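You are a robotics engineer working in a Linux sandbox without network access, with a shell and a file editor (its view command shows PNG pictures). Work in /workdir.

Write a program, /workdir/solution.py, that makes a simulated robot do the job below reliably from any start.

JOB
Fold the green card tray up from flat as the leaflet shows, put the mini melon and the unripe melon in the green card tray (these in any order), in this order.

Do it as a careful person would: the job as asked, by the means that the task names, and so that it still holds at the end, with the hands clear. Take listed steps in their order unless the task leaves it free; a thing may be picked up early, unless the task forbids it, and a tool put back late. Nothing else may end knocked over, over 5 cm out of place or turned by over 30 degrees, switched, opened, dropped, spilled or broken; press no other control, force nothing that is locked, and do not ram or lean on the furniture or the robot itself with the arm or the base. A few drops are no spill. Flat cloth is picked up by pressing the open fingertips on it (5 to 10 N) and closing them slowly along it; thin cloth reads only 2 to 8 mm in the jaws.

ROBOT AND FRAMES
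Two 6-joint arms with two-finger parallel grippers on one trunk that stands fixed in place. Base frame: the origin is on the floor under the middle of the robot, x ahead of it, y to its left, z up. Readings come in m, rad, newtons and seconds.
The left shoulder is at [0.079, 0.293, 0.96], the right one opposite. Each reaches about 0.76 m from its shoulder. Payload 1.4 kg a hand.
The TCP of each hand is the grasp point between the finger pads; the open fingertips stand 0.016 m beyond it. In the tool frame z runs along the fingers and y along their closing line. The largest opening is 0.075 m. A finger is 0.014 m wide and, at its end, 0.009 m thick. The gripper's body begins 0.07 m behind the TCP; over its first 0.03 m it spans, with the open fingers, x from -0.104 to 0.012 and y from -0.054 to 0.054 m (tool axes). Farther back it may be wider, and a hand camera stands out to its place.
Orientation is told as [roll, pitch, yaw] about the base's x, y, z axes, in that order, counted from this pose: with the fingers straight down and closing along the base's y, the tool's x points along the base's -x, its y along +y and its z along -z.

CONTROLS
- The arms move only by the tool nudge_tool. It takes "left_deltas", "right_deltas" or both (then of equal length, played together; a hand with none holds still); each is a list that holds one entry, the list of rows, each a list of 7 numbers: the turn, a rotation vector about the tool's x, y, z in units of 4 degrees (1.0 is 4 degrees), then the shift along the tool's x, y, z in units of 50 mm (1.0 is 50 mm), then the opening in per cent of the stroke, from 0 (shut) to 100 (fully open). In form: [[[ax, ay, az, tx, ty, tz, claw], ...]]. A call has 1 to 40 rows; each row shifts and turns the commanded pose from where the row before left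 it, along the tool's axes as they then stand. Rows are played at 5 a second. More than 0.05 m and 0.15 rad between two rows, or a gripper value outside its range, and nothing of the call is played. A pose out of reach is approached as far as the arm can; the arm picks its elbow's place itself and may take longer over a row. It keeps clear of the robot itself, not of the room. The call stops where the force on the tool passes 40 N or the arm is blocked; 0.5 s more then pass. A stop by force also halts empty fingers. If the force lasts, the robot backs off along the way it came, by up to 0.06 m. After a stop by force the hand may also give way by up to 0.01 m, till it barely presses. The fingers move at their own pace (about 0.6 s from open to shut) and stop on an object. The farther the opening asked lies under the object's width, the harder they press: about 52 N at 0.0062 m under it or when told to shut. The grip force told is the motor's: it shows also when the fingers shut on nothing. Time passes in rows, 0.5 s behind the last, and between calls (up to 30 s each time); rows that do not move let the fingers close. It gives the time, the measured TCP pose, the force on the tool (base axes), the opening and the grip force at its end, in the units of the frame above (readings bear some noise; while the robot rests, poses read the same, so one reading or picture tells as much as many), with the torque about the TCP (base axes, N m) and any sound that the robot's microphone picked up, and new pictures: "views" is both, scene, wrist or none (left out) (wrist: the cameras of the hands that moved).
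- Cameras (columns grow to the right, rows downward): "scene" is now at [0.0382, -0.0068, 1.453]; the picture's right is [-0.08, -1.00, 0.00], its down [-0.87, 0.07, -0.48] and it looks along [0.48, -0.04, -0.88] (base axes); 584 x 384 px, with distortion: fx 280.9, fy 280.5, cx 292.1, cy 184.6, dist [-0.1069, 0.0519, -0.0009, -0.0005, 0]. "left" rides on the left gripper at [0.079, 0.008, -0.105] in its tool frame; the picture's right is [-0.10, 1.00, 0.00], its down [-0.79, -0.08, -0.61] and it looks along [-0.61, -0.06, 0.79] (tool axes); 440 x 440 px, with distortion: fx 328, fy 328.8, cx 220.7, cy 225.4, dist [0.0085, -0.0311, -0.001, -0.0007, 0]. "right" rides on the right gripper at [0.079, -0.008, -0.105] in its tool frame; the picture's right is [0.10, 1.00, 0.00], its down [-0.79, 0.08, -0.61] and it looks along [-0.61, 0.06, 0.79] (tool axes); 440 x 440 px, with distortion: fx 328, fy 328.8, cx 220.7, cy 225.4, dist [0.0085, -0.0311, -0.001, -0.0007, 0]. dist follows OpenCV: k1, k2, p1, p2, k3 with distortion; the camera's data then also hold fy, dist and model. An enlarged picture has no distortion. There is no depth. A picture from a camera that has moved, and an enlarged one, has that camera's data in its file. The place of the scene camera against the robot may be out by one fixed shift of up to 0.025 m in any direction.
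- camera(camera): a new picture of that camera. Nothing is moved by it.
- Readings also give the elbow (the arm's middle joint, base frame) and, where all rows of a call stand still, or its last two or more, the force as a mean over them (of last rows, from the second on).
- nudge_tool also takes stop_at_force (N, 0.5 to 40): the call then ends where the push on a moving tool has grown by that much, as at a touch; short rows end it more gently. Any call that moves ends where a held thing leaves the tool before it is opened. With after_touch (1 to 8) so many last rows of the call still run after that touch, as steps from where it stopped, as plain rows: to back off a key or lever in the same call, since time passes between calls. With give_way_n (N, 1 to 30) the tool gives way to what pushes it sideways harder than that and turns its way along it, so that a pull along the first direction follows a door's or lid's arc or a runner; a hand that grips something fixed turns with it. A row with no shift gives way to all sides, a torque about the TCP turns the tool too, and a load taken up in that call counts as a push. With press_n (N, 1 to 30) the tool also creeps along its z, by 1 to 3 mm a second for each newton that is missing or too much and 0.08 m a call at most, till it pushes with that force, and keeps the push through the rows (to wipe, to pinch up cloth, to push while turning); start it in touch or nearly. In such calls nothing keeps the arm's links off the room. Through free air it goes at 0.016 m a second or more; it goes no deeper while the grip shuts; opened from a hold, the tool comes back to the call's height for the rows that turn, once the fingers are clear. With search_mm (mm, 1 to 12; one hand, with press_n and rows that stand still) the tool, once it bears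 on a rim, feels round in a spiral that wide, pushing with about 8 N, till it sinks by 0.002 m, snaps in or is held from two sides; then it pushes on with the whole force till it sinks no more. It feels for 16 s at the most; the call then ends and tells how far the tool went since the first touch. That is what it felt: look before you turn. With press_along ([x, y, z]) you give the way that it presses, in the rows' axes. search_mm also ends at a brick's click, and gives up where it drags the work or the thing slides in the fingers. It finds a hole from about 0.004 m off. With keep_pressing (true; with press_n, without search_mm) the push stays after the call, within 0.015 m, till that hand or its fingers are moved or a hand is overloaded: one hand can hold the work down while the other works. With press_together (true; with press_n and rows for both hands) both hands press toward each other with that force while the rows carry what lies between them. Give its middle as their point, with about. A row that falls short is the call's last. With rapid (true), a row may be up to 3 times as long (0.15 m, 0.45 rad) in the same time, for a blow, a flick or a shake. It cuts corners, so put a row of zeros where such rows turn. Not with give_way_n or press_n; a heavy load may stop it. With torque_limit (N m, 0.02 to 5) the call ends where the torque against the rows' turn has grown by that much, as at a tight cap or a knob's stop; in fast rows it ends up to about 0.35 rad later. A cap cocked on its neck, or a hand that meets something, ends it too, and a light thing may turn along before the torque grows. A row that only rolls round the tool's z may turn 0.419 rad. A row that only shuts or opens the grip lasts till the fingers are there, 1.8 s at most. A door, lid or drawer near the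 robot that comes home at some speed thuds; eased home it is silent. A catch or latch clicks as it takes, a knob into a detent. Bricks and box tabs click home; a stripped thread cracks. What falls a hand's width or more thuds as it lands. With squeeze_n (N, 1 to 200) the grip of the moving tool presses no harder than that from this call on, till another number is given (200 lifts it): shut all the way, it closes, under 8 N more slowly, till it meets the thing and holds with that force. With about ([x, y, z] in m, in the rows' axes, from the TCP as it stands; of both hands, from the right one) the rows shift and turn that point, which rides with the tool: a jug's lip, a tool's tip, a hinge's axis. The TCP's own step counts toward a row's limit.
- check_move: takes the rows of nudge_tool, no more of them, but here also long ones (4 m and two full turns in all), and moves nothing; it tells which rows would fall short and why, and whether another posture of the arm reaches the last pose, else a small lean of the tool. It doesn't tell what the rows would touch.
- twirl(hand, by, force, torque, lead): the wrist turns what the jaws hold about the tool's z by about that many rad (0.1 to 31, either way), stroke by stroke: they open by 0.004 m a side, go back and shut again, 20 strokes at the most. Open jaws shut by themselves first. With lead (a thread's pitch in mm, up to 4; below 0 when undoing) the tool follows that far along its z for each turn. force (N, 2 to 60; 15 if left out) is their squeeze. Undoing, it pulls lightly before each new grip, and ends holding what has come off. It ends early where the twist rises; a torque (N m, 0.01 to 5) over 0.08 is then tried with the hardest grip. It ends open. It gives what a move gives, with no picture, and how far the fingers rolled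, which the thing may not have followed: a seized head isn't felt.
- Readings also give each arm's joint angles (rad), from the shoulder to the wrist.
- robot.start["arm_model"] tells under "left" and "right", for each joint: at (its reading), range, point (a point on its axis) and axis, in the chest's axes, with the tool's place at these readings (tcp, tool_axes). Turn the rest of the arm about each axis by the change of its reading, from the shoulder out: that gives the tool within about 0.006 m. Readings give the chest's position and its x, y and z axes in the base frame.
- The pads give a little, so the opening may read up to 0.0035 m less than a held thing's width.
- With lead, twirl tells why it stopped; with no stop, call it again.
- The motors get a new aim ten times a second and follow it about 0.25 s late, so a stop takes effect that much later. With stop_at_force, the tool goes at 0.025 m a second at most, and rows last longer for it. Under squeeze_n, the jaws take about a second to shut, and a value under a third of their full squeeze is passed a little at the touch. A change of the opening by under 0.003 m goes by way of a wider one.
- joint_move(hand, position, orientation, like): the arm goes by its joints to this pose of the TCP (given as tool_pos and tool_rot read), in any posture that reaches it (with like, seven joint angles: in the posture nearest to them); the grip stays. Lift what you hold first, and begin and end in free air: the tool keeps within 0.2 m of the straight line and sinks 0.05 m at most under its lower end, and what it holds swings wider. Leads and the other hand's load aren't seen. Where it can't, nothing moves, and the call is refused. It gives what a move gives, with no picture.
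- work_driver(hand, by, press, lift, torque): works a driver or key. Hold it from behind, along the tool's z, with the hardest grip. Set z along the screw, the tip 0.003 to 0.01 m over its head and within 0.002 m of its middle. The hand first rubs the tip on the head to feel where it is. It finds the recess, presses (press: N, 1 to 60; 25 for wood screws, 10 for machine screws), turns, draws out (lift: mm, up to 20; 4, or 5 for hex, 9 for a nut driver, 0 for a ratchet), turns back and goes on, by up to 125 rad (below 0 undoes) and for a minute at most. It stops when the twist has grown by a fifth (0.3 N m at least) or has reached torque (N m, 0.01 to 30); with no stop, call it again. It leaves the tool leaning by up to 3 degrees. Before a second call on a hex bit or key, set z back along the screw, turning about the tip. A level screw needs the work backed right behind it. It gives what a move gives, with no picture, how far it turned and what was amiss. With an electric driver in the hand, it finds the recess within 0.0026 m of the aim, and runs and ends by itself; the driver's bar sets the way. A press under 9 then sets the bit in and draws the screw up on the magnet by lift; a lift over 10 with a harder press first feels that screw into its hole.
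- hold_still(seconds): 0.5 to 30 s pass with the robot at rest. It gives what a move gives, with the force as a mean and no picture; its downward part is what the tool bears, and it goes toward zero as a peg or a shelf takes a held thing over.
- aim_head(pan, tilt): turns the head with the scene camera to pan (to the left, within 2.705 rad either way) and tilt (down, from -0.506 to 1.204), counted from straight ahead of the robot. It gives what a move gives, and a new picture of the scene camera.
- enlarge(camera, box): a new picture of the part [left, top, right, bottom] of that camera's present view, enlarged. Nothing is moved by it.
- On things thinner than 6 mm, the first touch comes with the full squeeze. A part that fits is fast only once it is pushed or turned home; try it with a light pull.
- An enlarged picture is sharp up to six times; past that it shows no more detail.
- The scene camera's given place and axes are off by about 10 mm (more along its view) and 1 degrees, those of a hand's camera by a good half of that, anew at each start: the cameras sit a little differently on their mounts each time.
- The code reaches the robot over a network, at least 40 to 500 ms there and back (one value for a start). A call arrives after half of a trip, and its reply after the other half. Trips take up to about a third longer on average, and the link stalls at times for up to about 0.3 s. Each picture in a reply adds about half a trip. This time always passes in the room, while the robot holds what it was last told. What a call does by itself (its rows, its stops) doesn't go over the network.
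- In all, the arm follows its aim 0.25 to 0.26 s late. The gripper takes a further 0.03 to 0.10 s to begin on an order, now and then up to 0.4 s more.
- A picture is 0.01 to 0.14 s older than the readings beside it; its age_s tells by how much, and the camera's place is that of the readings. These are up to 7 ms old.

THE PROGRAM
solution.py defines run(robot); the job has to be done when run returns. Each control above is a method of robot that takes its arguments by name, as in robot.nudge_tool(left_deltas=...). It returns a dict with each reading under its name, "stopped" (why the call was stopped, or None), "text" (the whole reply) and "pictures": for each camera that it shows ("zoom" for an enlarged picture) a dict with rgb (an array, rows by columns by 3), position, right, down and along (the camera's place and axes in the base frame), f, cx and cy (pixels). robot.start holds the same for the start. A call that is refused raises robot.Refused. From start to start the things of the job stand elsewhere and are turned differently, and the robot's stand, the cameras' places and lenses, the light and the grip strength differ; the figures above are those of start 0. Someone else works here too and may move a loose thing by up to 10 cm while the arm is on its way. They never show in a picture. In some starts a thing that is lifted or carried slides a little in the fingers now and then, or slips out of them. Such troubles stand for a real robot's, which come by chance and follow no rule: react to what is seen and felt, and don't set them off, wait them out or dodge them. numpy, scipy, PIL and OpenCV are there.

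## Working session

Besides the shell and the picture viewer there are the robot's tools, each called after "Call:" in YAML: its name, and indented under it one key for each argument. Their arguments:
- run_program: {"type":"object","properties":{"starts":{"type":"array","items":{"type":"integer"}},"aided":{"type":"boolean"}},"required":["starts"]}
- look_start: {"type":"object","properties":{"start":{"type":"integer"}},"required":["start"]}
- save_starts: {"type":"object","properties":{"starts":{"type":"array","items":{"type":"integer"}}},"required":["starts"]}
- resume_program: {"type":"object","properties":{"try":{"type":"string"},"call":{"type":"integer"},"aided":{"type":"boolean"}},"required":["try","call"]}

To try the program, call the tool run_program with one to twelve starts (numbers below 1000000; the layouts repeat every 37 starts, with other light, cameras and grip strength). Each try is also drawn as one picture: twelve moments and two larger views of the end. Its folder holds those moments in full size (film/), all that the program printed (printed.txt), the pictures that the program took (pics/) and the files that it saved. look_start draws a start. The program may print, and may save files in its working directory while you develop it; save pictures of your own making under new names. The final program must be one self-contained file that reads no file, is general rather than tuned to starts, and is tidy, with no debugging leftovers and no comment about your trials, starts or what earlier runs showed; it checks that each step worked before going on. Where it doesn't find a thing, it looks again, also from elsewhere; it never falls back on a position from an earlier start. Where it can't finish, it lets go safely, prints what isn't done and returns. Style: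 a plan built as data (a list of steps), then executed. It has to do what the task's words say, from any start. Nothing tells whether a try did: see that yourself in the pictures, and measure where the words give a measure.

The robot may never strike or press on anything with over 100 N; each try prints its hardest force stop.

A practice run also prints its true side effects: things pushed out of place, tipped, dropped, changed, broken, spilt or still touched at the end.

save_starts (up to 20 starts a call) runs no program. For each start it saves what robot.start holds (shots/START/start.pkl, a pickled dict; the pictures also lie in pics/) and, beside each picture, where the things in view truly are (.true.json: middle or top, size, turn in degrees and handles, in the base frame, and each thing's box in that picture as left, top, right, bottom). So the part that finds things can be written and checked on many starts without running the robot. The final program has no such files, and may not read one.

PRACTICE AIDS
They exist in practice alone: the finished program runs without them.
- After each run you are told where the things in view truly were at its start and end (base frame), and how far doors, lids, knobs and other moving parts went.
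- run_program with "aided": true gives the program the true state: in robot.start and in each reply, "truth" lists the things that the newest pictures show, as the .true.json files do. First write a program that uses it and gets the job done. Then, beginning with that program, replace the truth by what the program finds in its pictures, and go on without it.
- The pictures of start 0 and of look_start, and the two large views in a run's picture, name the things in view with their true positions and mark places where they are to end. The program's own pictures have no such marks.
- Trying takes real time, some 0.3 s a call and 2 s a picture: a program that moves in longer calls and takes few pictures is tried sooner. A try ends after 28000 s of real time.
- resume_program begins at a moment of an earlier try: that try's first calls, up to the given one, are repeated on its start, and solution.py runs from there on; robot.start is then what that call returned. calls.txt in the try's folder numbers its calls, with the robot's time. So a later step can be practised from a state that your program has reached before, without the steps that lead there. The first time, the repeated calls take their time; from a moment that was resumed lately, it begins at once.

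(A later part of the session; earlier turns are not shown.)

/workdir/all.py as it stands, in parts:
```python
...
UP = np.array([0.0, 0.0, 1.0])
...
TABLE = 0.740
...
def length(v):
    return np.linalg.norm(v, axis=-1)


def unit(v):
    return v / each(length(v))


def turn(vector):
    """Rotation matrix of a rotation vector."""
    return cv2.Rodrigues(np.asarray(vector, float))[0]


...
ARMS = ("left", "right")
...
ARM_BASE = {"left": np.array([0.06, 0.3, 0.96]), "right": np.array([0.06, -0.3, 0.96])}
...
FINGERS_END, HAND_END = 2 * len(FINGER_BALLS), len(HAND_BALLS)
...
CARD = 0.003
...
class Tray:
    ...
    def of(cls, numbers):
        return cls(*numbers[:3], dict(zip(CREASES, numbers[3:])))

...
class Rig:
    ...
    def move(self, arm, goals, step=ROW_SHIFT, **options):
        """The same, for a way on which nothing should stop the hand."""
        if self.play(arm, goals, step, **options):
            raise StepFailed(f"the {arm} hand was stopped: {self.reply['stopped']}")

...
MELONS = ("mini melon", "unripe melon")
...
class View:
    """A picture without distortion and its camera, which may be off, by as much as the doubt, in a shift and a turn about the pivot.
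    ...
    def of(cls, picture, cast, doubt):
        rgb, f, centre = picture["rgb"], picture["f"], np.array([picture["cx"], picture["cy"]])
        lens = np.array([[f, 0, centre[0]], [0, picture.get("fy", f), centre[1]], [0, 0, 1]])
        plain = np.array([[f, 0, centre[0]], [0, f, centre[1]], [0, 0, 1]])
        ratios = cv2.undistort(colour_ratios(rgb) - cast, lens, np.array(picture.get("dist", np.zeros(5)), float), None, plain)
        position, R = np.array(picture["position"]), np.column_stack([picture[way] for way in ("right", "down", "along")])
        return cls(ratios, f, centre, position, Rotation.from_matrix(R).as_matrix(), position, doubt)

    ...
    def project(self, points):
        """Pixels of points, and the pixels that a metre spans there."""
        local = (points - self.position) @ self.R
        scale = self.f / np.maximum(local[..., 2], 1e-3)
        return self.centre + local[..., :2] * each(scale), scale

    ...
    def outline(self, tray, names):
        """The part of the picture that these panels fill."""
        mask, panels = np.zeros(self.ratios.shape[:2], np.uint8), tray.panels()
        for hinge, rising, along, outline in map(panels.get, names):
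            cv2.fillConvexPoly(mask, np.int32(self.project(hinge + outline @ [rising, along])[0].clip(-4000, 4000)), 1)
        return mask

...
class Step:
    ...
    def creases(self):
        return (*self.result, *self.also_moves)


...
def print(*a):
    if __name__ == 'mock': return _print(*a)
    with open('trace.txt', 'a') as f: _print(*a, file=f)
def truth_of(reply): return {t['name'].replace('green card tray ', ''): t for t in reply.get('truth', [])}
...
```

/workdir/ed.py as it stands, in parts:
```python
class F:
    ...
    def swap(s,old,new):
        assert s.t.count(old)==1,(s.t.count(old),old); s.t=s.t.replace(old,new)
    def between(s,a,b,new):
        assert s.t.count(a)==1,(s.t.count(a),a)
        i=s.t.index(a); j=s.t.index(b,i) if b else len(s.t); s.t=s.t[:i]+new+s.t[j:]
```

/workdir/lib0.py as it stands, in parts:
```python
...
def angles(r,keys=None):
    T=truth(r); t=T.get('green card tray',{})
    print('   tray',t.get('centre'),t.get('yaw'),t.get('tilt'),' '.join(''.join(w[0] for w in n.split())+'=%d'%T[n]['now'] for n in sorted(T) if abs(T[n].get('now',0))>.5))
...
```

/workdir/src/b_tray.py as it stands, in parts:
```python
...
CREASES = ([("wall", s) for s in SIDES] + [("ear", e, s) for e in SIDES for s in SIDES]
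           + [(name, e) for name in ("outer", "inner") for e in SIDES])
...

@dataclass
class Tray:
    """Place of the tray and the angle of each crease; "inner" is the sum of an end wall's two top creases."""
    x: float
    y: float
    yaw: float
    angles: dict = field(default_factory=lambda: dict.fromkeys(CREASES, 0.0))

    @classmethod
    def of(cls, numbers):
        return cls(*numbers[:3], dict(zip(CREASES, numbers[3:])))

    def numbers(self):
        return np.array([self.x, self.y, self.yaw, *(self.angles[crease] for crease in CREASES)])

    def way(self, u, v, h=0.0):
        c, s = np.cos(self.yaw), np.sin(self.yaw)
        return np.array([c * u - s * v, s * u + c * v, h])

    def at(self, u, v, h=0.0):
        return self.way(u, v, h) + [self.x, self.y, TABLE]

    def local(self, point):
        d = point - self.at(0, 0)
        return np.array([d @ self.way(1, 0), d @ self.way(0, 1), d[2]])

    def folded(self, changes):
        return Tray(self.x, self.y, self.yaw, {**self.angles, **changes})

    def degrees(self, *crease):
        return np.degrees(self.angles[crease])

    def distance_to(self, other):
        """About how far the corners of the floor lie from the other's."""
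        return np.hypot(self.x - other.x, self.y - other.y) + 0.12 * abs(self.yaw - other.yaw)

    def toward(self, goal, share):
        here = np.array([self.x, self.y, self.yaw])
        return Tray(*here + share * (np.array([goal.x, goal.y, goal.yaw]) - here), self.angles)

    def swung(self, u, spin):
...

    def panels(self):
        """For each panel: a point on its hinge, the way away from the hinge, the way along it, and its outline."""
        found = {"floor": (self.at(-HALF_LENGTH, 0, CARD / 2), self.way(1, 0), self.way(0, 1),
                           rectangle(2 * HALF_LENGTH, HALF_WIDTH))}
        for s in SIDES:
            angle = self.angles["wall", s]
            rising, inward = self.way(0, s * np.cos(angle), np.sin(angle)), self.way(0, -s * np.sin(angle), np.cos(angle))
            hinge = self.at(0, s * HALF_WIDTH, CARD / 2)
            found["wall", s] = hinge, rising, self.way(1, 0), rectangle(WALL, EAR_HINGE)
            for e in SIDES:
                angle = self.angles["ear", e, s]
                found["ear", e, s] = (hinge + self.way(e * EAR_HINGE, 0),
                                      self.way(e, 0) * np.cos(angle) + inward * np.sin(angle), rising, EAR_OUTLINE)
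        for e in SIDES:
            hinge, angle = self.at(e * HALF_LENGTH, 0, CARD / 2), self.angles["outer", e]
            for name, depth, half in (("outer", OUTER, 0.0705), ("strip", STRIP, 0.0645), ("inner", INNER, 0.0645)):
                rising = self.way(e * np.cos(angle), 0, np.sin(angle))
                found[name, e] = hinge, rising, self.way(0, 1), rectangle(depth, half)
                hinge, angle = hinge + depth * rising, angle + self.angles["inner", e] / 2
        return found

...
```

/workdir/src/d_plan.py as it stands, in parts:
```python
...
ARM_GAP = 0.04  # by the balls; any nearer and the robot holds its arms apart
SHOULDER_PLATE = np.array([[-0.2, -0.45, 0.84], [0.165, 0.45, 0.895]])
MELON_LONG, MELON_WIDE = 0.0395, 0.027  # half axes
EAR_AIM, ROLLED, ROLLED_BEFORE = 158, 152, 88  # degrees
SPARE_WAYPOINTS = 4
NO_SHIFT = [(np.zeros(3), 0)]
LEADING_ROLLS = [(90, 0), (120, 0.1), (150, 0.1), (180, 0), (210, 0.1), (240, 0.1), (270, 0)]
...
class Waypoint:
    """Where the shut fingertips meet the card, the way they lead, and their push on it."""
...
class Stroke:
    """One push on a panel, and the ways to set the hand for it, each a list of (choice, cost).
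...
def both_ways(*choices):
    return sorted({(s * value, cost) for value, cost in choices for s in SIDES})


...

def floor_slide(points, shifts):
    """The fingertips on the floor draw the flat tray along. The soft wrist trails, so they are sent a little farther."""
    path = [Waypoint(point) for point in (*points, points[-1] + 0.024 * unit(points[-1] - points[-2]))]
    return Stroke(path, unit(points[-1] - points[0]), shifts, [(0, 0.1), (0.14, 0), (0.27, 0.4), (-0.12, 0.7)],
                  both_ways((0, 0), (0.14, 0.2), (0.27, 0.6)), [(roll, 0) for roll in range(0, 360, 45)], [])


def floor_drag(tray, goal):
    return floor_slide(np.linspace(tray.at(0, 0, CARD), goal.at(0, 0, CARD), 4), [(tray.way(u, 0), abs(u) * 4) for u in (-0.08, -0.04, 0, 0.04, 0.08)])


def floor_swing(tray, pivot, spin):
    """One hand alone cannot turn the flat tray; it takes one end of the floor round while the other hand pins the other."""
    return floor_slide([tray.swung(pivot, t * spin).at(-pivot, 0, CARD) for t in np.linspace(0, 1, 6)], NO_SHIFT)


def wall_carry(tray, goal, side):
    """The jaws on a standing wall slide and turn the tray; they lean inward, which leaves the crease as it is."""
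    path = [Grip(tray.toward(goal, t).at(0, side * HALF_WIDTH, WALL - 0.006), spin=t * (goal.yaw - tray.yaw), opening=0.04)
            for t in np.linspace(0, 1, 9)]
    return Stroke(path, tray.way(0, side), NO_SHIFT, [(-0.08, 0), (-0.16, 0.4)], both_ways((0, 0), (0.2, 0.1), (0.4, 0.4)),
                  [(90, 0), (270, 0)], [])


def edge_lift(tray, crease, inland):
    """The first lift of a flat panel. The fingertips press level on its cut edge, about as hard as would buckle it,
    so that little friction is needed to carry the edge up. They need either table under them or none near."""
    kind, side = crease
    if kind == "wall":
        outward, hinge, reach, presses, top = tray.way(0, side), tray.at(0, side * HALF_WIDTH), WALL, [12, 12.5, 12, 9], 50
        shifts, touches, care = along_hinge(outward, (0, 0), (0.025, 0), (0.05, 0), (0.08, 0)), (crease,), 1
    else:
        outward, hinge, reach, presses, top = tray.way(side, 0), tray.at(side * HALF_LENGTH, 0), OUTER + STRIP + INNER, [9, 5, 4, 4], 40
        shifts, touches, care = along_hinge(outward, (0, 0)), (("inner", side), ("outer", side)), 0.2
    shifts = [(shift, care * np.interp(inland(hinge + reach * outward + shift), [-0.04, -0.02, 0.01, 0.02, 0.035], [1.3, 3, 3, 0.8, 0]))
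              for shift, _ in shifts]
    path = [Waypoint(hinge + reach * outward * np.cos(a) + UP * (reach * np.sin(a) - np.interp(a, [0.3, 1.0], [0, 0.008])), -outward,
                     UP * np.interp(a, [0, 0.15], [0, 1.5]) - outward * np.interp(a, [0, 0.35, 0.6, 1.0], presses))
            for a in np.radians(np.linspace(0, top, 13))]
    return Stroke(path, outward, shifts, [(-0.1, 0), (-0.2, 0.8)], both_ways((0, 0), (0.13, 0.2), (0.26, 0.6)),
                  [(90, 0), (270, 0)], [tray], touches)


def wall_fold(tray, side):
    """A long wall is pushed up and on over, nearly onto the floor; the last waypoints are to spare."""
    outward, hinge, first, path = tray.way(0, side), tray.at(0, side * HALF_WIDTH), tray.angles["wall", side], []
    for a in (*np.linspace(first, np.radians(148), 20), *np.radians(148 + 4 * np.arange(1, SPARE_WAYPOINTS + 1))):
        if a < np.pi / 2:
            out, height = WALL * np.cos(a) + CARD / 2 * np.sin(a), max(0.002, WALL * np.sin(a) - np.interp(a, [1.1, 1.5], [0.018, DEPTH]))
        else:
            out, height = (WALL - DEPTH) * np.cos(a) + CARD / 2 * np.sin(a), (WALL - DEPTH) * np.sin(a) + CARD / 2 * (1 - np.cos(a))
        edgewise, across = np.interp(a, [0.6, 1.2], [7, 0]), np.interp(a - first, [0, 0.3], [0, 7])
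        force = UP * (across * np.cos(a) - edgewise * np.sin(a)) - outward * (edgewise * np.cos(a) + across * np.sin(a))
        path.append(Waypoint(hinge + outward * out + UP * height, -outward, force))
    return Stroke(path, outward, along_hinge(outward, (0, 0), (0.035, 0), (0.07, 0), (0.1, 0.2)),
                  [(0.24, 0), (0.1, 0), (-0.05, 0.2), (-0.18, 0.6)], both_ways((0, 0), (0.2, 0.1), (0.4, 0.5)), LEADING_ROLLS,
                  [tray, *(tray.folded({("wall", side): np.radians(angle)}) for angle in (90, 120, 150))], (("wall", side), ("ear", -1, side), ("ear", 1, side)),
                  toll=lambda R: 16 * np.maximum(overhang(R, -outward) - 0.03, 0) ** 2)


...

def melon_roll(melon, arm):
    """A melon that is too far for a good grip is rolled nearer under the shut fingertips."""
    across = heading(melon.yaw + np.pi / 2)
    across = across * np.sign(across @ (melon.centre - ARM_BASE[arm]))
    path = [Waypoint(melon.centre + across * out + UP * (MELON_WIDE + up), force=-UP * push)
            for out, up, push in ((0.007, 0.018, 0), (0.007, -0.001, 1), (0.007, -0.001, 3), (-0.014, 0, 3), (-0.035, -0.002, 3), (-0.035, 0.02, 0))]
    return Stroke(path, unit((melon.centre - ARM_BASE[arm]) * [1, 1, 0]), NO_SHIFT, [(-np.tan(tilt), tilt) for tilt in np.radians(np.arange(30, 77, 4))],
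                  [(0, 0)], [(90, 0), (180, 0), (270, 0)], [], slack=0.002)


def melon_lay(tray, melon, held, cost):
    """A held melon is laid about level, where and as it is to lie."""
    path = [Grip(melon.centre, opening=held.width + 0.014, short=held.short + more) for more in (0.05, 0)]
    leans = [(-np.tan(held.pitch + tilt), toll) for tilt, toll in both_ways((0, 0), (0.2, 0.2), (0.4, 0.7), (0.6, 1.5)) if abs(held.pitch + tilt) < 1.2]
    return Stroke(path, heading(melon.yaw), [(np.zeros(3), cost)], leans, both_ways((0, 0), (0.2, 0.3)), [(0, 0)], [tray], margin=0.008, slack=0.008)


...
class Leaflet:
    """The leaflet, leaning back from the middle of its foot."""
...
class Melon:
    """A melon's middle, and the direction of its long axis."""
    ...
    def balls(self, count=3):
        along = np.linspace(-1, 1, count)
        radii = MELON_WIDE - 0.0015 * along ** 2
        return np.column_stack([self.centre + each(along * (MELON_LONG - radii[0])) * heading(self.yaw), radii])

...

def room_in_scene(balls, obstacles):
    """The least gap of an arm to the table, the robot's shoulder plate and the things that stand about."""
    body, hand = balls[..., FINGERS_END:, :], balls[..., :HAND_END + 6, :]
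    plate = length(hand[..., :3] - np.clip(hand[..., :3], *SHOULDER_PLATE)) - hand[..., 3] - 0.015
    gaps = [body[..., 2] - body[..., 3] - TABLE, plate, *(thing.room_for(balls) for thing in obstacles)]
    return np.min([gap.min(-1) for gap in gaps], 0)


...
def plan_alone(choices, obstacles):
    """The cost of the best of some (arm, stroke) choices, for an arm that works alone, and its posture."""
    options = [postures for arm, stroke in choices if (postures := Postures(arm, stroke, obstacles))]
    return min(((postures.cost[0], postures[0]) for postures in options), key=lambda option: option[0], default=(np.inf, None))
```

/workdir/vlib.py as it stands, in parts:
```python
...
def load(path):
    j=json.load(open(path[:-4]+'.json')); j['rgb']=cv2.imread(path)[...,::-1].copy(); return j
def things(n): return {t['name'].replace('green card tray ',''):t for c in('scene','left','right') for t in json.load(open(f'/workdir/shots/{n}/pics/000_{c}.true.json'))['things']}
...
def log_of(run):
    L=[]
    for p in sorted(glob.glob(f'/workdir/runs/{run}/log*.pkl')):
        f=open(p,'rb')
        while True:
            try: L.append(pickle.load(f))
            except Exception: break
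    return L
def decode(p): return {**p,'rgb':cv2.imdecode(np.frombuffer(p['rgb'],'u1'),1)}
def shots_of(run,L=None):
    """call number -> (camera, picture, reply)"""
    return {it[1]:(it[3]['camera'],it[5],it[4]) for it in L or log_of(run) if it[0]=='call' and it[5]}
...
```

View /workdir/v/a.png

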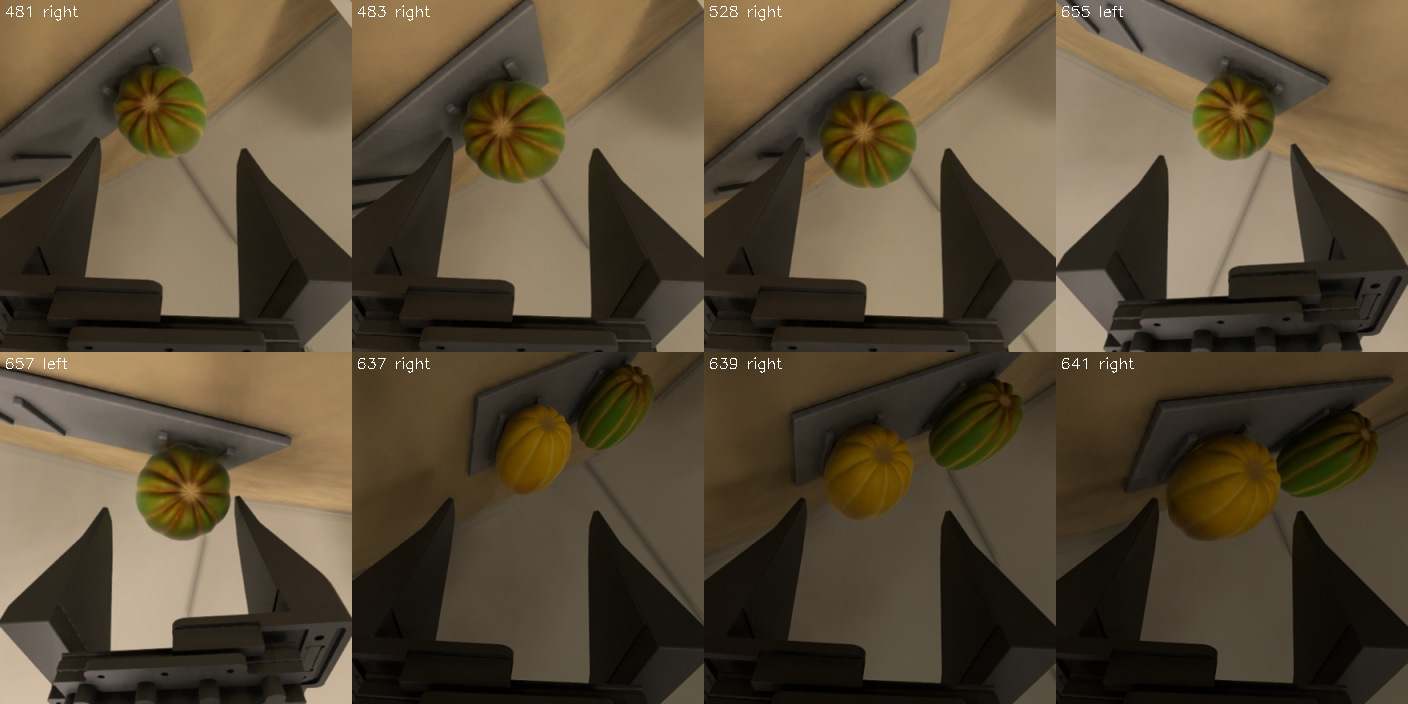

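```bash
cd /workdir && cat > t24.py <<'E'
from vlib import *
# blurred greenness of each melon, and colours of the rest, in logged pictures
for run in ('21','41','45','48','51','56','73','50'):
    L=log_of('051_start'+run); casts=L[0][2]; S=shots_of(None,L); out={m:[] for m in MELONS}; rest=[]; 
    for n,(cam,p,r) in S.items():
        T=truth_of(r)
        if not any(m in T for m in MELONS) or (n>25 and n<440): continue
        v=View.of(decode(p),casts[cam],np.zeros(6)); g,w,b=np.moveaxis(v.ratios,-1,0)
        fruit=cv2.morphologyEx(np.float32(g+w>0.75),cv2.MORPH_OPEN,np.ones((3,3))); size=2*int(.15*np.sqrt(fruit.sum()))+1
        G=cv2.blur(g*fruit,(size,size))/np.maximum(cv2.blur(fruit,(size,size)),1e-6)
        k,lab,st,cen=cv2.connectedComponentsWithStats(np.uint8(fruit))
        for m in MELONS:
            if m in T:
                px,sc=v.project(np.array(T[m]['centre']))
                if k<2: continue
                i=1+np.argmin(length(cen[1:]-px)); 
                if length(cen[i]-px)<.022*sc and .0015<st[i,4]/sc**2<.0045: out[m].append(np.percentile(G[lab==i],[2,50,98]))
    print(run,*[f"{m[0]} n{len(a)} lo {np.min(a,0).round(2)} hi {np.max(a,0).round(2)}" for m,a in out.items() if a])
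E
python3 t24.py
```

```text
21 m n9 lo [-0.31 -0.24 -0.22] hi [-0.23 -0.21 -0.19] u n87 lo [-0.34 -0.16  0.05] hi [-0.11  0.12  0.25]
41 m n10 lo [-0.31 -0.26 -0.23] hi [-0.24 -0.22 -0.18] u n26 lo [-0.34 -0.15  0.11] hi [-0.14  0.15  0.29]
45 m n48 lo [-0.42 -0.31 -0.24] hi [-0.26 -0.19 -0.1 ] u n27 lo [-0.26 -0.24 -0.19] hi [0.08 0.27 0.44]
48 m n6 lo [-0.32 -0.26 -0.24] hi [-0.3  -0.25 -0.22] u n11 lo [-0.11  0.12  0.33] hi [-0.05  0.24  0.41]
51 m n19 lo [-0.33 -0.27 -0.24] hi [-0.27 -0.23 -0.13] u n16 lo [-0.27  0.03  0.2 ] hi [-0.04  0.14  0.25]
56 m n16 lo [-0.3  -0.27 -0.24] hi [-0.25 -0.2  -0.1 ] u n15 lo [-0.27  0.01  0.21] hi [0.05 0.27 0.35]
73 m n25 lo [-0.43 -0.39 -0.28] hi [-0.29 -0.22 -0.15] u n26 lo [-0.16  0.05  0.22] hi [0.15 0.29 0.43]
50 m n23 lo [-0.3  -0.24 -0.21] hi [-0.24 -0.22 -0.19] u n22 lo [-0.26  0.01  0.18] hi [-0.11  0.2   0.35]
```

```bash
cd /workdir
cp -r src old/src_051; cat mock.py; cat t17.py
```

```text
"""Kinematic smoke test: python3 mock.py START [-v].  Strokes are assumed to work, the eyes are faked (-e: real eyes on the start pictures)."""
import os; os.environ['OMP_NUM_THREADS']=os.environ['OPENBLAS_NUM_THREADS']='1'
import sys, json, pickle, time, io, contextlib, numpy as np
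G = {'__name__': 'mock'}; import types; sys.modules['mock'] = types.ModuleType('mock'); exec(compile(open('/workdir/solution.py').read(), 'solution.py', 'exec'), G); globals().update({k: v for k, v in G.items() if not k.startswith('__') and k != 'print'})
class Refused(Exception): pass
class Robot:
    Refused = Refused
    def __init__(s, N):
        s.start = pickle.load(open(f'/workdir/shots/{N}/start.pkl', 'rb')); s.clock = 0; s.calls = 0; s.N = N; s.least = 0; s.heard = ''
        s.things = {t['name'].replace('green card tray ', ''): t for c in ('scene', 'left', 'right') for t in json.load(open(f'/workdir/shots/{N}/pics/000_{c}.true.json'))['things']}
        s.P = {a: Pose(np.array(s.start[a+'_tool_pos']), Rotation.from_euler('xyz', s.start[a+'_tool_rot']).as_matrix() @ TOOL_DOWN, .075) for a in ARMS}
    def reply(s, stopped=None, **k):
        s.calls += 1; r = dict(stopped=stopped, text='', clock=s.clock, heard=s.heard, **k); s.heard = ''
        for a, P in s.P.items():
            P = P.shifted(UP * max(0, TABLE - P.tip[2]))
            q = joints_for(a, P)
            if joint_room(q) < -0.03:
                far = 0
                while np.isnan(q).any(): P = P.shifted(-.002 * unit(P.p - ARM_BASE[a])); q = joints_for(a, P); far += 2
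                print('   MOCK out of range', a, far or q.round(2))
            r.update({a+'_tool_pos': list(P.p), a+'_tool_rot': list(Rotation.from_matrix(P.R @ TOOL_DOWN).as_euler('xyz')), a+'_gripper_width': max(P.opening, s.least),
                      a+'_joint angles': list(np.insert(q, 2, 0)), a+'_wrist_force': [0, 0, 3000 * max(0, TABLE - s.P[a].tip[2]) + 9 * (s.least > 0 and P.p[2] < TABLE + .036)], a+'_finger_force': 0})
        return r
    def nudge_tool(s, squeeze_n=None, **k):
        s.clock += .7
        if squeeze_n: s.least = .053 * (squeeze_n == MELON_SQUEEZE)
        for a in ARMS:
            for row in k.get(a+'_deltas', [[]])[0]:
                row = np.array(row); P = s.P[a]; s.clock += .2
                assert len(k[a+'_deltas'][0]) <= 40 and length(row[3:6]) <= 1 and length(row[:3])*np.radians(4) <= .15 and np.isfinite(row).all(), row
                s.P[a] = P = Pose(P.p + P.R @ row[3:6]*.05, P.R @ turn(row[:3]*np.radians(4)), row[6]*.00075)
        return s.reply()
    def joint_move(s, hand, position, **k): s.clock += 1; s.P[hand] = Pose(np.array(position), s.P[hand].R, s.P[hand].opening); return s.reply()
    def hold_still(s, seconds): s.clock += seconds; return s.reply()
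    def camera(s, camera): return s.reply(pictures={camera: s.start['pictures'][camera]})
    def enlarge(s, camera, box): return s.reply(pictures={'zoom': s.start['pictures'][camera]})
class MockJob(DevJob):
    def __init__(s, robot):
        DevJob.__init__(s, robot); T = robot.things; e = s.eyes
        s.true = {k: Melon(np.array(T[k]['centre']), np.radians(T[k]['yaw'])) for k in MELONS}
        if '-e' in sys.argv: return
        e.hand = e.scene = lambda *a: e.whole_scene
        V = replace(e.whole_scene, error=np.zeros(6))
        e.calibrate = lambda arms, hands: Sighting(tray_from_truth(T), [V]*7, np.full(7, 99), np.full(7, 99))
        e.sight = lambda tray, arms, *a: Sighting(tray, [V]*(1+len(arms)), np.full(1, 99), np.full(1, 99))
        G['find_leaflet'] = lambda *a: Leaflet(*pickle.load(open('/workdir/leaf.pkl', 'rb'))[robot.N % 37])
        G['find_melons'] = lambda *a: {k: (m, 1) for k, m in s.true.items() if not (s.held and s.held.name == k)}
    def note(s, tag, arm):
        if tag == 'pressed': s.rig.clicks += 2
        if tag == 'rolled':
            m = min(s.true.values(), key=lambda m: length(m.centre - s.rig.pose(arm).tip)); a = heading(m.yaw + np.pi/2); m.centre = m.centre - .018 * a * np.sign(a @ (m.centre - ARM_BASE[arm])); print('MOCK rolled')
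        if tag.startswith('laid'): s.true[s.held.name] = Melon(s.rig.pose(arm).p + s.rig.pose(arm).R[:, 2] * s.held.short + UP * .014, np.arctan2(*s.rig.pose(arm).R[1::-1, 0]))
        DevJob.note(s, tag, arm)
    def get_set(s, step):
        stroke = step.stroke(s.tray); s.costs.append(plan_hold(step.hold(s.tray, stroke.trays), stroke, s.obstacles())[0]); return DevJob.get_set(s, step)
    costs = []
G['JOB'] = MockJob; G['pushing'] = lambda arm, pose, force: pose
def one(N):
    R = Robot(N); out = io.StringIO(); t0 = time.process_time(); MockJob.costs = []
    with contextlib.redirect_stdout(out):
        try: G['run'](R)
        except Exception: import traceback; print('Trouble', traceback.format_exc()[-700:].replace('\n', '\nTrouble '))
    text = out.getvalue(); t = tray_from_truth(R.things)
    if '-v' not in sys.argv: text = ' ; '.join(dict.fromkeys(l.replace('Trouble in trying to', '!')[:150].split('drag ')[-1] for l in text.split('\n') if any(w in l for w in ('Trouble', 'Stopped', 'MOCK', 'drag'))))
    return f"{N} {fmt(t)[:18]} {R.clock:.0f}s cpu {time.process_time()-t0:.0f} costs {' '.join(f'{c:.0f}' for c in MockJob.costs)} {text}"
if __name__ == '__main__':
    from multiprocessing import Pool
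    Ns = [int(a) for a in sys.argv[1:] if a[0] != '-'] or range(37)
    for line in Pool(2).imap(one, Ns): print(line, flush=True)
"""replay logged pictures through the real Eyes: t17.py RUN_startN ... ; prints looks that end off the truth"""
import os; os.environ['OMP_NUM_THREADS']=os.environ['OPENBLAS_NUM_THREADS']='1'
from vlib import *
cv2.setNumThreads(1)
class FakeRobot: pass
class FakeRig(Rig):
    def __init__(s,L):
        st=next(it for it in L if it[0]=='start'); s.casts=st[2]; s.calls={it[1]:it for it in L if it[0]=='call'}
        s.robot=FakeRobot(); N=s.N
        s.robot.start=start(N) if os.path.exists(f'/workdir/shots/{N}/start.pkl') else None
        if s.robot.start is None:
            first=lambda c: decode(next(it for it in L if it[0]=='call' and it[2]=='camera' and it[3]['camera']==c)[5])
            s.robot.start={**st[1],'pictures':{c:first(c) for c in('scene','left','right')}}
        s.reply=st[1]; s.span=[]
    def call(s,control,camera,**k):
        want=[n for n in s.span if s.calls[n][2]==control and s.calls[n][3]['camera']==camera] or [n for n in s.span if s.calls[n][3].get('camera')==camera]
        n=want[-1] if control=='enlarge' or camera=='scene' else want[0]
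        s.reply={**s.calls[n][4],'pictures':{'zoom' if control=='enlarge' else camera:decode(s.calls[n][5])}}; return s.reply
def replay(run,each_look=None):
    L=log_of(run); FakeRig.N=int(run.split('start')[1]); rig=FakeRig(L); eyes=Eyes(rig); eyes.casts=rig.casts; out=[]
    last=next(it for it in L if it[0]=='calibrate')[1]; pics=[n for n in range(1,last+1) if rig.calls[n][5]]
    arms=[];hands=[]
    for arm in ARMS:
        V=[];P=[]
        for n in pics:
            if rig.calls[n][3]['camera']==arm: rig.span=[n]; V.append(eyes.hand(arm)); P.append(rig.pose(arm))
        for v in eyes.learn_mount(arm,V[-3:],P[-3:]): arms.append(arm); hands.append(v)
    rig.span=pics; seen=eyes.calibrate(arms,hands)
    out.append(f'{run} survey {fmt(seen.tray)} {seen.share:.2f}'); prev=seen.tray
    looks=[it for it in L if it[0]=='sight']; bad=0; bias=None
    for it in looks:
        _,first,last,guess,arms,creases,search,serr,mounts,got,errs,share,true=it
        rig.span=[n for n in range(first,last+1) if rig.calls[n][5]]
        g=Tray.of(guess); s=eyes.sight(g,arms,creases,search)
        if each_look: each_look(it,s)
        T=Tray.of(got if true is None else true); d=np.degrees(s.tray.numbers()-T.numbers())[3:]
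        if np.abs(d).max()>6 or s.share<.65: bad+=1; out.append(f"   {first} {creases[:1]} s{s.share:.2f} {off(s.tray,T)} | {fmt(T)[18:]}")
    out.append(f'   {bad} of {len(looks)}'); return out
if __name__=='__main__':
    from multiprocessing import Pool
    for out in Pool(2).imap(replay,sys.argv[1:]): print('\n'.join(out),flush=True)
```

```bash
cd /workdir && python3 - <<'E'
from ed import F
with F('src/b_tray.py') as f:
    f.between('@dataclass\nclass Tray:', '    def panels(self):', '''@dataclass
class Place:
    """Where a thing lies on the table, and the direction of its length."""
    x: float
    y: float
    yaw: float

    def way(self, u, v, h=0.0):
        c, s = np.cos(self.yaw), np.sin(self.yaw)
        return np.array([c * u - s * v, s * u + c * v, h])

    def at(self, u, v, h=0.0):
        return self.way(u, v, h) + [self.x, self.y, TABLE]

    def local(self, points):
        return (points - self.at(0, 0)) @ turn(UP * self.yaw)

    def shifted(self, by, spin=0.0):
        return replace(self, x=self.x + by[0], y=self.y + by[1], yaw=self.yaw + spin)

    def toward(self, goal, share):
        return self.shifted(share * (goal.at(0, 0) - self.at(0, 0)), share * (goal.yaw - self.yaw))

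    def distance_to(self, other):
        """About how far its corners lie from the other's."""
        return np.hypot(self.x - other.x, self.y - other.y) + 0.12 * abs(self.yaw - other.yaw)


@dataclass
class Tray(Place):
    """The tray, with the angle of each crease; "inner" is the sum of an end wall's two top creases."""
    angles: dict = field(default_factory=lambda: dict.fromkeys(CREASES, 0.0))

    @classmethod
    def of(cls, numbers):
        return cls(*numbers[:3], dict(zip(CREASES, numbers[3:])))

    def numbers(self):
        return np.array([self.x, self.y, self.yaw, *(self.angles[crease] for crease in CREASES)])

    def folded(self, changes):
        return replace(self, angles={**self.angles, **changes})

    def degrees(self, *crease):
        return np.degrees(self.angles[crease])

''')
E
sed -n 55,100p src/b_tray.py | head -30; cat ed.py
```

```text
    def numbers(self):
        return np.array([self.x, self.y, self.yaw, *(self.angles[crease] for crease in CREASES)])

    def folded(self, changes):
        return replace(self, angles={**self.angles, **changes})

    def degrees(self, *crease):
        return np.degrees(self.angles[crease])

    def panels(self):
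        """For each panel: a point on its hinge, the way away from the hinge, the way along it, and its outline."""
        found = {"floor": (self.at(-HALF_LENGTH, 0, CARD / 2), self.way(1, 0), self.way(0, 1),
                           rectangle(2 * HALF_LENGTH, HALF_WIDTH))}
        for s in SIDES:
            angle = self.angles["wall", s]
            rising, inward = self.way(0, s * np.cos(angle), np.sin(angle)), self.way(0, -s * np.sin(angle), np.cos(angle))
            hinge = self.at(0, s * HALF_WIDTH, CARD / 2)
            found["wall", s] = hinge, rising, self.way(1, 0), rectangle(WALL, EAR_HINGE)
            for e in SIDES:
                angle = self.angles["ear", e, s]
                found["ear", e, s] = (hinge + self.way(e * EAR_HINGE, 0),
                                      self.way(e, 0) * np.cos(angle) + inward * np.sin(angle), rising, EAR_OUTLINE)
        for e in SIDES:
            hinge, angle = self.at(e * HALF_LENGTH, 0, CARD / 2), self.angles["outer", e]
            for name, depth, half in (("outer", OUTER, 0.0705), ("strip", STRIP, 0.0645), ("inner", INNER, 0.0645)):
                rising = self.way(e * np.cos(angle), 0, np.sin(angle))
                found[name, e] = hinge, rising, self.way(0, 1), rectangle(depth, half)
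                hinge, angle = hinge + depth * rising, angle + self.angles["inner", e] / 2
        return found

class F:
    def __init__(s,p): s.p='/workdir/'+p; s.t=open(s.p).read()
    def __enter__(s): return s
    def __exit__(s,e,*a):
        if e is None: open(s.p,'w').write(s.t)
    def swap(s,old,new):
        assert s.t.count(old)==1,(s.t.count(old),old); s.t=s.t.replace(old,new)
    def between(s,a,b,new):
        assert s.t.count(a)==1,(s.t.count(a),a)
        i=s.t.index(a); j=s.t.index(b,i) if b else len(s.t); s.t=s.t[:i]+new+s.t[j:]
```

```bash
cd /workdir && python3 - <<'E'
from ed import F
with F('src/d_plan.py') as f:
    f.swap("SHOULDER_PLATE = np.array([[-0.2, -0.45, 0.84], [0.165, 0.45, 0.895]])", "SHOULDER_PLATE = np.array([[-0.2, -0.47, 0.79], [0.162, 0.47, 0.875]])")
    f.swap("MELON_LONG, MELON_WIDE = 0.0395, 0.027  # half axes\n", "MELON_LONG, MELON_WIDE = 0.0395, 0.027  # half axes\nREST_LONG, REST_WIDE, REST_TOP = 0.086, 0.05, 0.004  # half sides, and thickness\n")
    f.swap("SPARE_WAYPOINTS = 4\n", "SPARE_WAYPOINTS, REST_FORCE = 4, 8\n")
    f.between("def floor_slide(", "def wall_carry(", '''def floor_drag(tray, goal):
    """The fingertips on the floor draw the flat tray along. The soft wrist trails, so they are sent a little farther."""
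    start, end = tray.at(0, 0, CARD), goal.at(0, 0, CARD)
    path = [Waypoint(point) for point in (*np.linspace(start, end, 4), end + 0.024 * unit(end - start))]
    return Stroke(path, unit(end - start), [(tray.way(u, 0), abs(u) * 4) for u in (-0.08, -0.04, 0, 0.04, 0.08)],
                  [(0, 0.1), (0.14, 0), (0.27, 0.4), (-0.12, 0.7)], both_ways((0, 0), (0.14, 0.2), (0.27, 0.6)),
                  [(roll, 0) for roll in range(0, 360, 45)], [])


''')
    f.swap("[9, 5, 4, 4], 40", "[9, 5, 4, 4], 47")
    f.swap("np.interp(a - first, [0, 0.3], [0, 7])", "np.interp(a - first, [0, 0.3], [0, 1]) * np.interp(a, [1.2, 1.9], [7, 9.5])")
    f.swap("both_ways((0, 0), (0.2, 0.1), (0.4, 0.5)), LEADING_ROLLS,\n                  [tray, *(tray.folded", "both_ways((0, 0), (0.2, 0.1), (0.4, 0.5)),\n                  [(roll, cost + 0.5 * (120 < roll < 240)) for roll, cost in LEADING_ROLLS],\n                  [tray, *(tray.folded")
    f.between("def melon_roll(", "def melon_lay(", '''def rest_slide(rest, goal, arm):
    """The shut fingertips press on a free spot of the melons' rest and slide it along; they push before they move."""
    start, end = rest.at(0, 0, REST_TOP), goal.at(0, 0, REST_TOP)
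    way, down = unit(end - start), -UP * REST_FORCE
    path = [Waypoint(start), Waypoint(start, force=down), *(Waypoint(point, force=down + way * REST_FORCE / 2) for point in np.linspace(start, end, 4))]
    spots = [rest.way(u, v) for u in np.linspace(-0.066, 0.066, 7) for v in (-0.03, -0.015, 0, 0.015, 0.03)]
    costs = [(np.cross(spot, way)[2] / 0.06) ** 2 + 25 * max(0.035 + rest.room_for(np.append(start + spot, 0)), 0) for spot in spots]
    return Stroke(path, unit((start - ARM_BASE[arm]) * [1, 1, 0]), list(zip(spots, costs)),
                  [(-np.tan(tilt), tilt ** 2) for tilt in np.radians([10, 22, 32, 40, 45, 50, 54, 58])],
                  both_ways((0, 0), (0.3, 0.15)), [(roll, 0) for roll in range(75, 300, 15)], [], slack=0.006)


''')
    f.swap('''@dataclass
class Ground:''', '''class Rest(Place):
    """The loose plate on which the melons lie."""

    def room_for(self, balls):
        """As if it reached down into the table; less than nothing within its outline."""
        local = self.local(balls[..., :3])
        beyond = np.abs(local[..., :2]) - [REST_LONG, REST_WIDE]
        return np.maximum(beyond.max(-1), np.where(local[..., 2] > 3 * REST_TOP, 2 * local[..., 2], -1)) - balls[..., 3]


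@dataclass
class Ground:''')
    f.swap('''def room_in_scene(balls, obstacles):
    """The least gap of an arm to the table, the robot's shoulder plate and the things that stand about."""
    body, hand = balls[..., FINGERS_END:, :], balls[..., :HAND_END + 6, :]
    plate = length(hand[..., :3] - np.clip(hand[..., :3], *SHOULDER_PLATE)) - hand[..., 3] - 0.015
''','''def room_by_plate(points):
    return length(points - np.clip(points, *SHOULDER_PLATE))


def room_in_scene(balls, obstacles):
    """The least gap of an arm to the table, the robot's shoulder plate and the things that stand about."""
    body, hand = balls[..., FINGERS_END:, :], balls[..., :HAND_END + 6, :]
    plate = room_by_plate(hand[..., :3]) - hand[..., 3] - 0.015
''')
E
cat > t25.py <<'E'
from vlib import *
for n in range(37):
    T=things(n); M={k:Melon(np.array(T[k]['centre']),np.radians(T[k]['yaw'])) for k in MELONS}
    a,b=(m.centre for m in M.values()); rest=Rest(*((a+b)/2)[:2],np.arctan2(*(b-a)[1::-1]))
    r={k:min(length((m.centre-ARM_BASE[arm])[:2]) for arm in ARMS) for k,m in M.items()}
    if max(r.values())<.665: continue
    left=[m for k,m in M.items() if r[k]>.665]; leaf=Leaflet(*pickle.load(open('leaf.pkl','rb'))[n])
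    d=max(r.values())-.64; goal=rest.shifted(unit(np.array([.3,-.1,TABLE])-rest.at(0,0))*d); t=time.time()
    c,p=plan_alone([(arm,rest_slide(rest,goal,arm)) for arm in ARMS],[leaf,*left]); t=time.time()-t
    c2,p2=plan_alone([(arm,rest_slide(goal,rest,arm)) for arm in ARMS],[leaf])
    f=lambda c,p: f"{c:.1f} {p.arm[0]} spot {(rest.local(rest.at(0,0)+p.shift)[:2]*1e3).round()} tilt {np.degrees(np.arccos(-p.R[2,2])):.0f} slope {np.degrees(np.arcsin(abs(p.R[2,1]))):.0f}" if p else 'NONE'
    print(n,np.round(sorted(r.values()),3),len(left),f'pull {d*1e3:.0f}',f(c,p),'| back',f(c2,p2),f'{t:.1f}s')
E
python3 t25.py
```

```text
0 [0.626 0.726] 1 pull 86 0.3 r spot [ 44. -15.] tilt 32 slope 32 | back 0.3 r spot [ 44. -15.] tilt 32 slope 32 12.7s
4 [0.699 0.717] 2 pull 77 1.6 r spot [ 0. 30.] tilt 42 slope 42 | back 0.5 r spot [-0. 15.] tilt 40 slope 40 1.7s
5 [0.616 0.712] 1 pull 72 0.2 r spot [ 44. -15.] tilt 22 slope 22 | back 0.2 r spot [ 44. -15.] tilt 22 slope 21 7.5s
7 [0.701 0.71 ] 2 pull 70 1.7 r spot [ 0. 30.] tilt 42 slope 40 | back 0.5 r spot [ 0. 15.] tilt 40 slope 39 4.5s
11 [0.651 0.747] 1 pull 107 0.4 r spot [ 44. -15.] tilt 32 slope 32 | back 0.4 r spot [ 44. -15.] tilt 32 slope 32 3.0s
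12 [0.677 0.687] 2 pull 47 1.6 r spot [ -0. -30.] tilt 35 slope 32 | back 0.3 r spot [  0. -15.] tilt 32 slope 31 6.1s
14 [0.721 0.743] 2 pull 103 1.9 l spot [ 0. 15.] tilt 51 slope 47 | back 0.8 l spot [-22.  15.] tilt 45 slope 44 1.4s
15 [0.587 0.682] 1 pull 42 0.2 r spot [-22.  15.] tilt 22 slope 22 | back 0.2 r spot [-22.  15.] tilt 22 slope 22 8.9s
17 [0.631 0.716] 1 pull 76 0.2 r spot [44. 15.] tilt 22 slope 21 | back 0.2 r spot [44. 15.] tilt 22 slope 21 2.9s
18 [0.71 0.73] 2 pull 90 1.6 r spot [ -0. -30.] tilt 42 slope 42 | back 0.6 r spot [  0. -15.] tilt 45 slope 45 1.3s
21 [0.66  0.708] 1 pull 68 0.3 r spot [-22.  15.] tilt 32 slope 31 | back 0.3 r spot [-22.  15.] tilt 32 slope 31 4.0s
22 [0.627 0.671] 1 pull 31 0.3 r spot [ 22. -15.] tilt 22 slope 21 | back 0.3 r spot [ 22. -15.] tilt 22 slope 21 4.1s
24 [0.6   0.687] 1 pull 47 0.1 r spot [22. -0.] tilt 22 slope 21 | back 0.1 r spot [22. -0.] tilt 22 slope 21 2.3s
25 [0.635 0.68 ] 1 pull 40 0.4 r spot [-22.  15.] tilt 32 slope 31 | back 0.3 r spot [0. 0.] tilt 32 slope 32 5.2s
27 [0.663 0.689] 1 pull 49 0.3 r spot [-22. -15.] tilt 32 slope 31 | back 0.3 r spot [  0. -15.] tilt 32 slope 31 12.2s
28 [0.693 0.694] 2 pull 54 1.7 r spot [-0. 30.] tilt 35 slope 32 | back 0.5 r spot [0. 0.] tilt 40 slope 39 1.8s
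29 [0.643 0.72 ] 1 pull 80 0.3 r spot [44. 15.] tilt 32 slope 28 | back 0.3 r spot [44. 15.] tilt 32 slope 31 9.5s
33 [0.644 0.71 ] 1 pull 70 0.3 r spot [-22. -15.] tilt 32 slope 32 | back 0.3 r spot [-22. -15.] tilt 32 slope 31 2.4s
34 [0.671 0.732] 2 pull 92 1.7 r spot [  0. -30.] tilt 42 slope 36 | back 0.4 r spot [-44. -15.] tilt 32 slope 31 4.7s
35 [0.59  0.685] 1 pull 45 0.2 r spot [-22.  -0.] tilt 22 slope 22 | back 0.2 r spot [-22.  -0.] tilt 22 slope 21 16.7s
```

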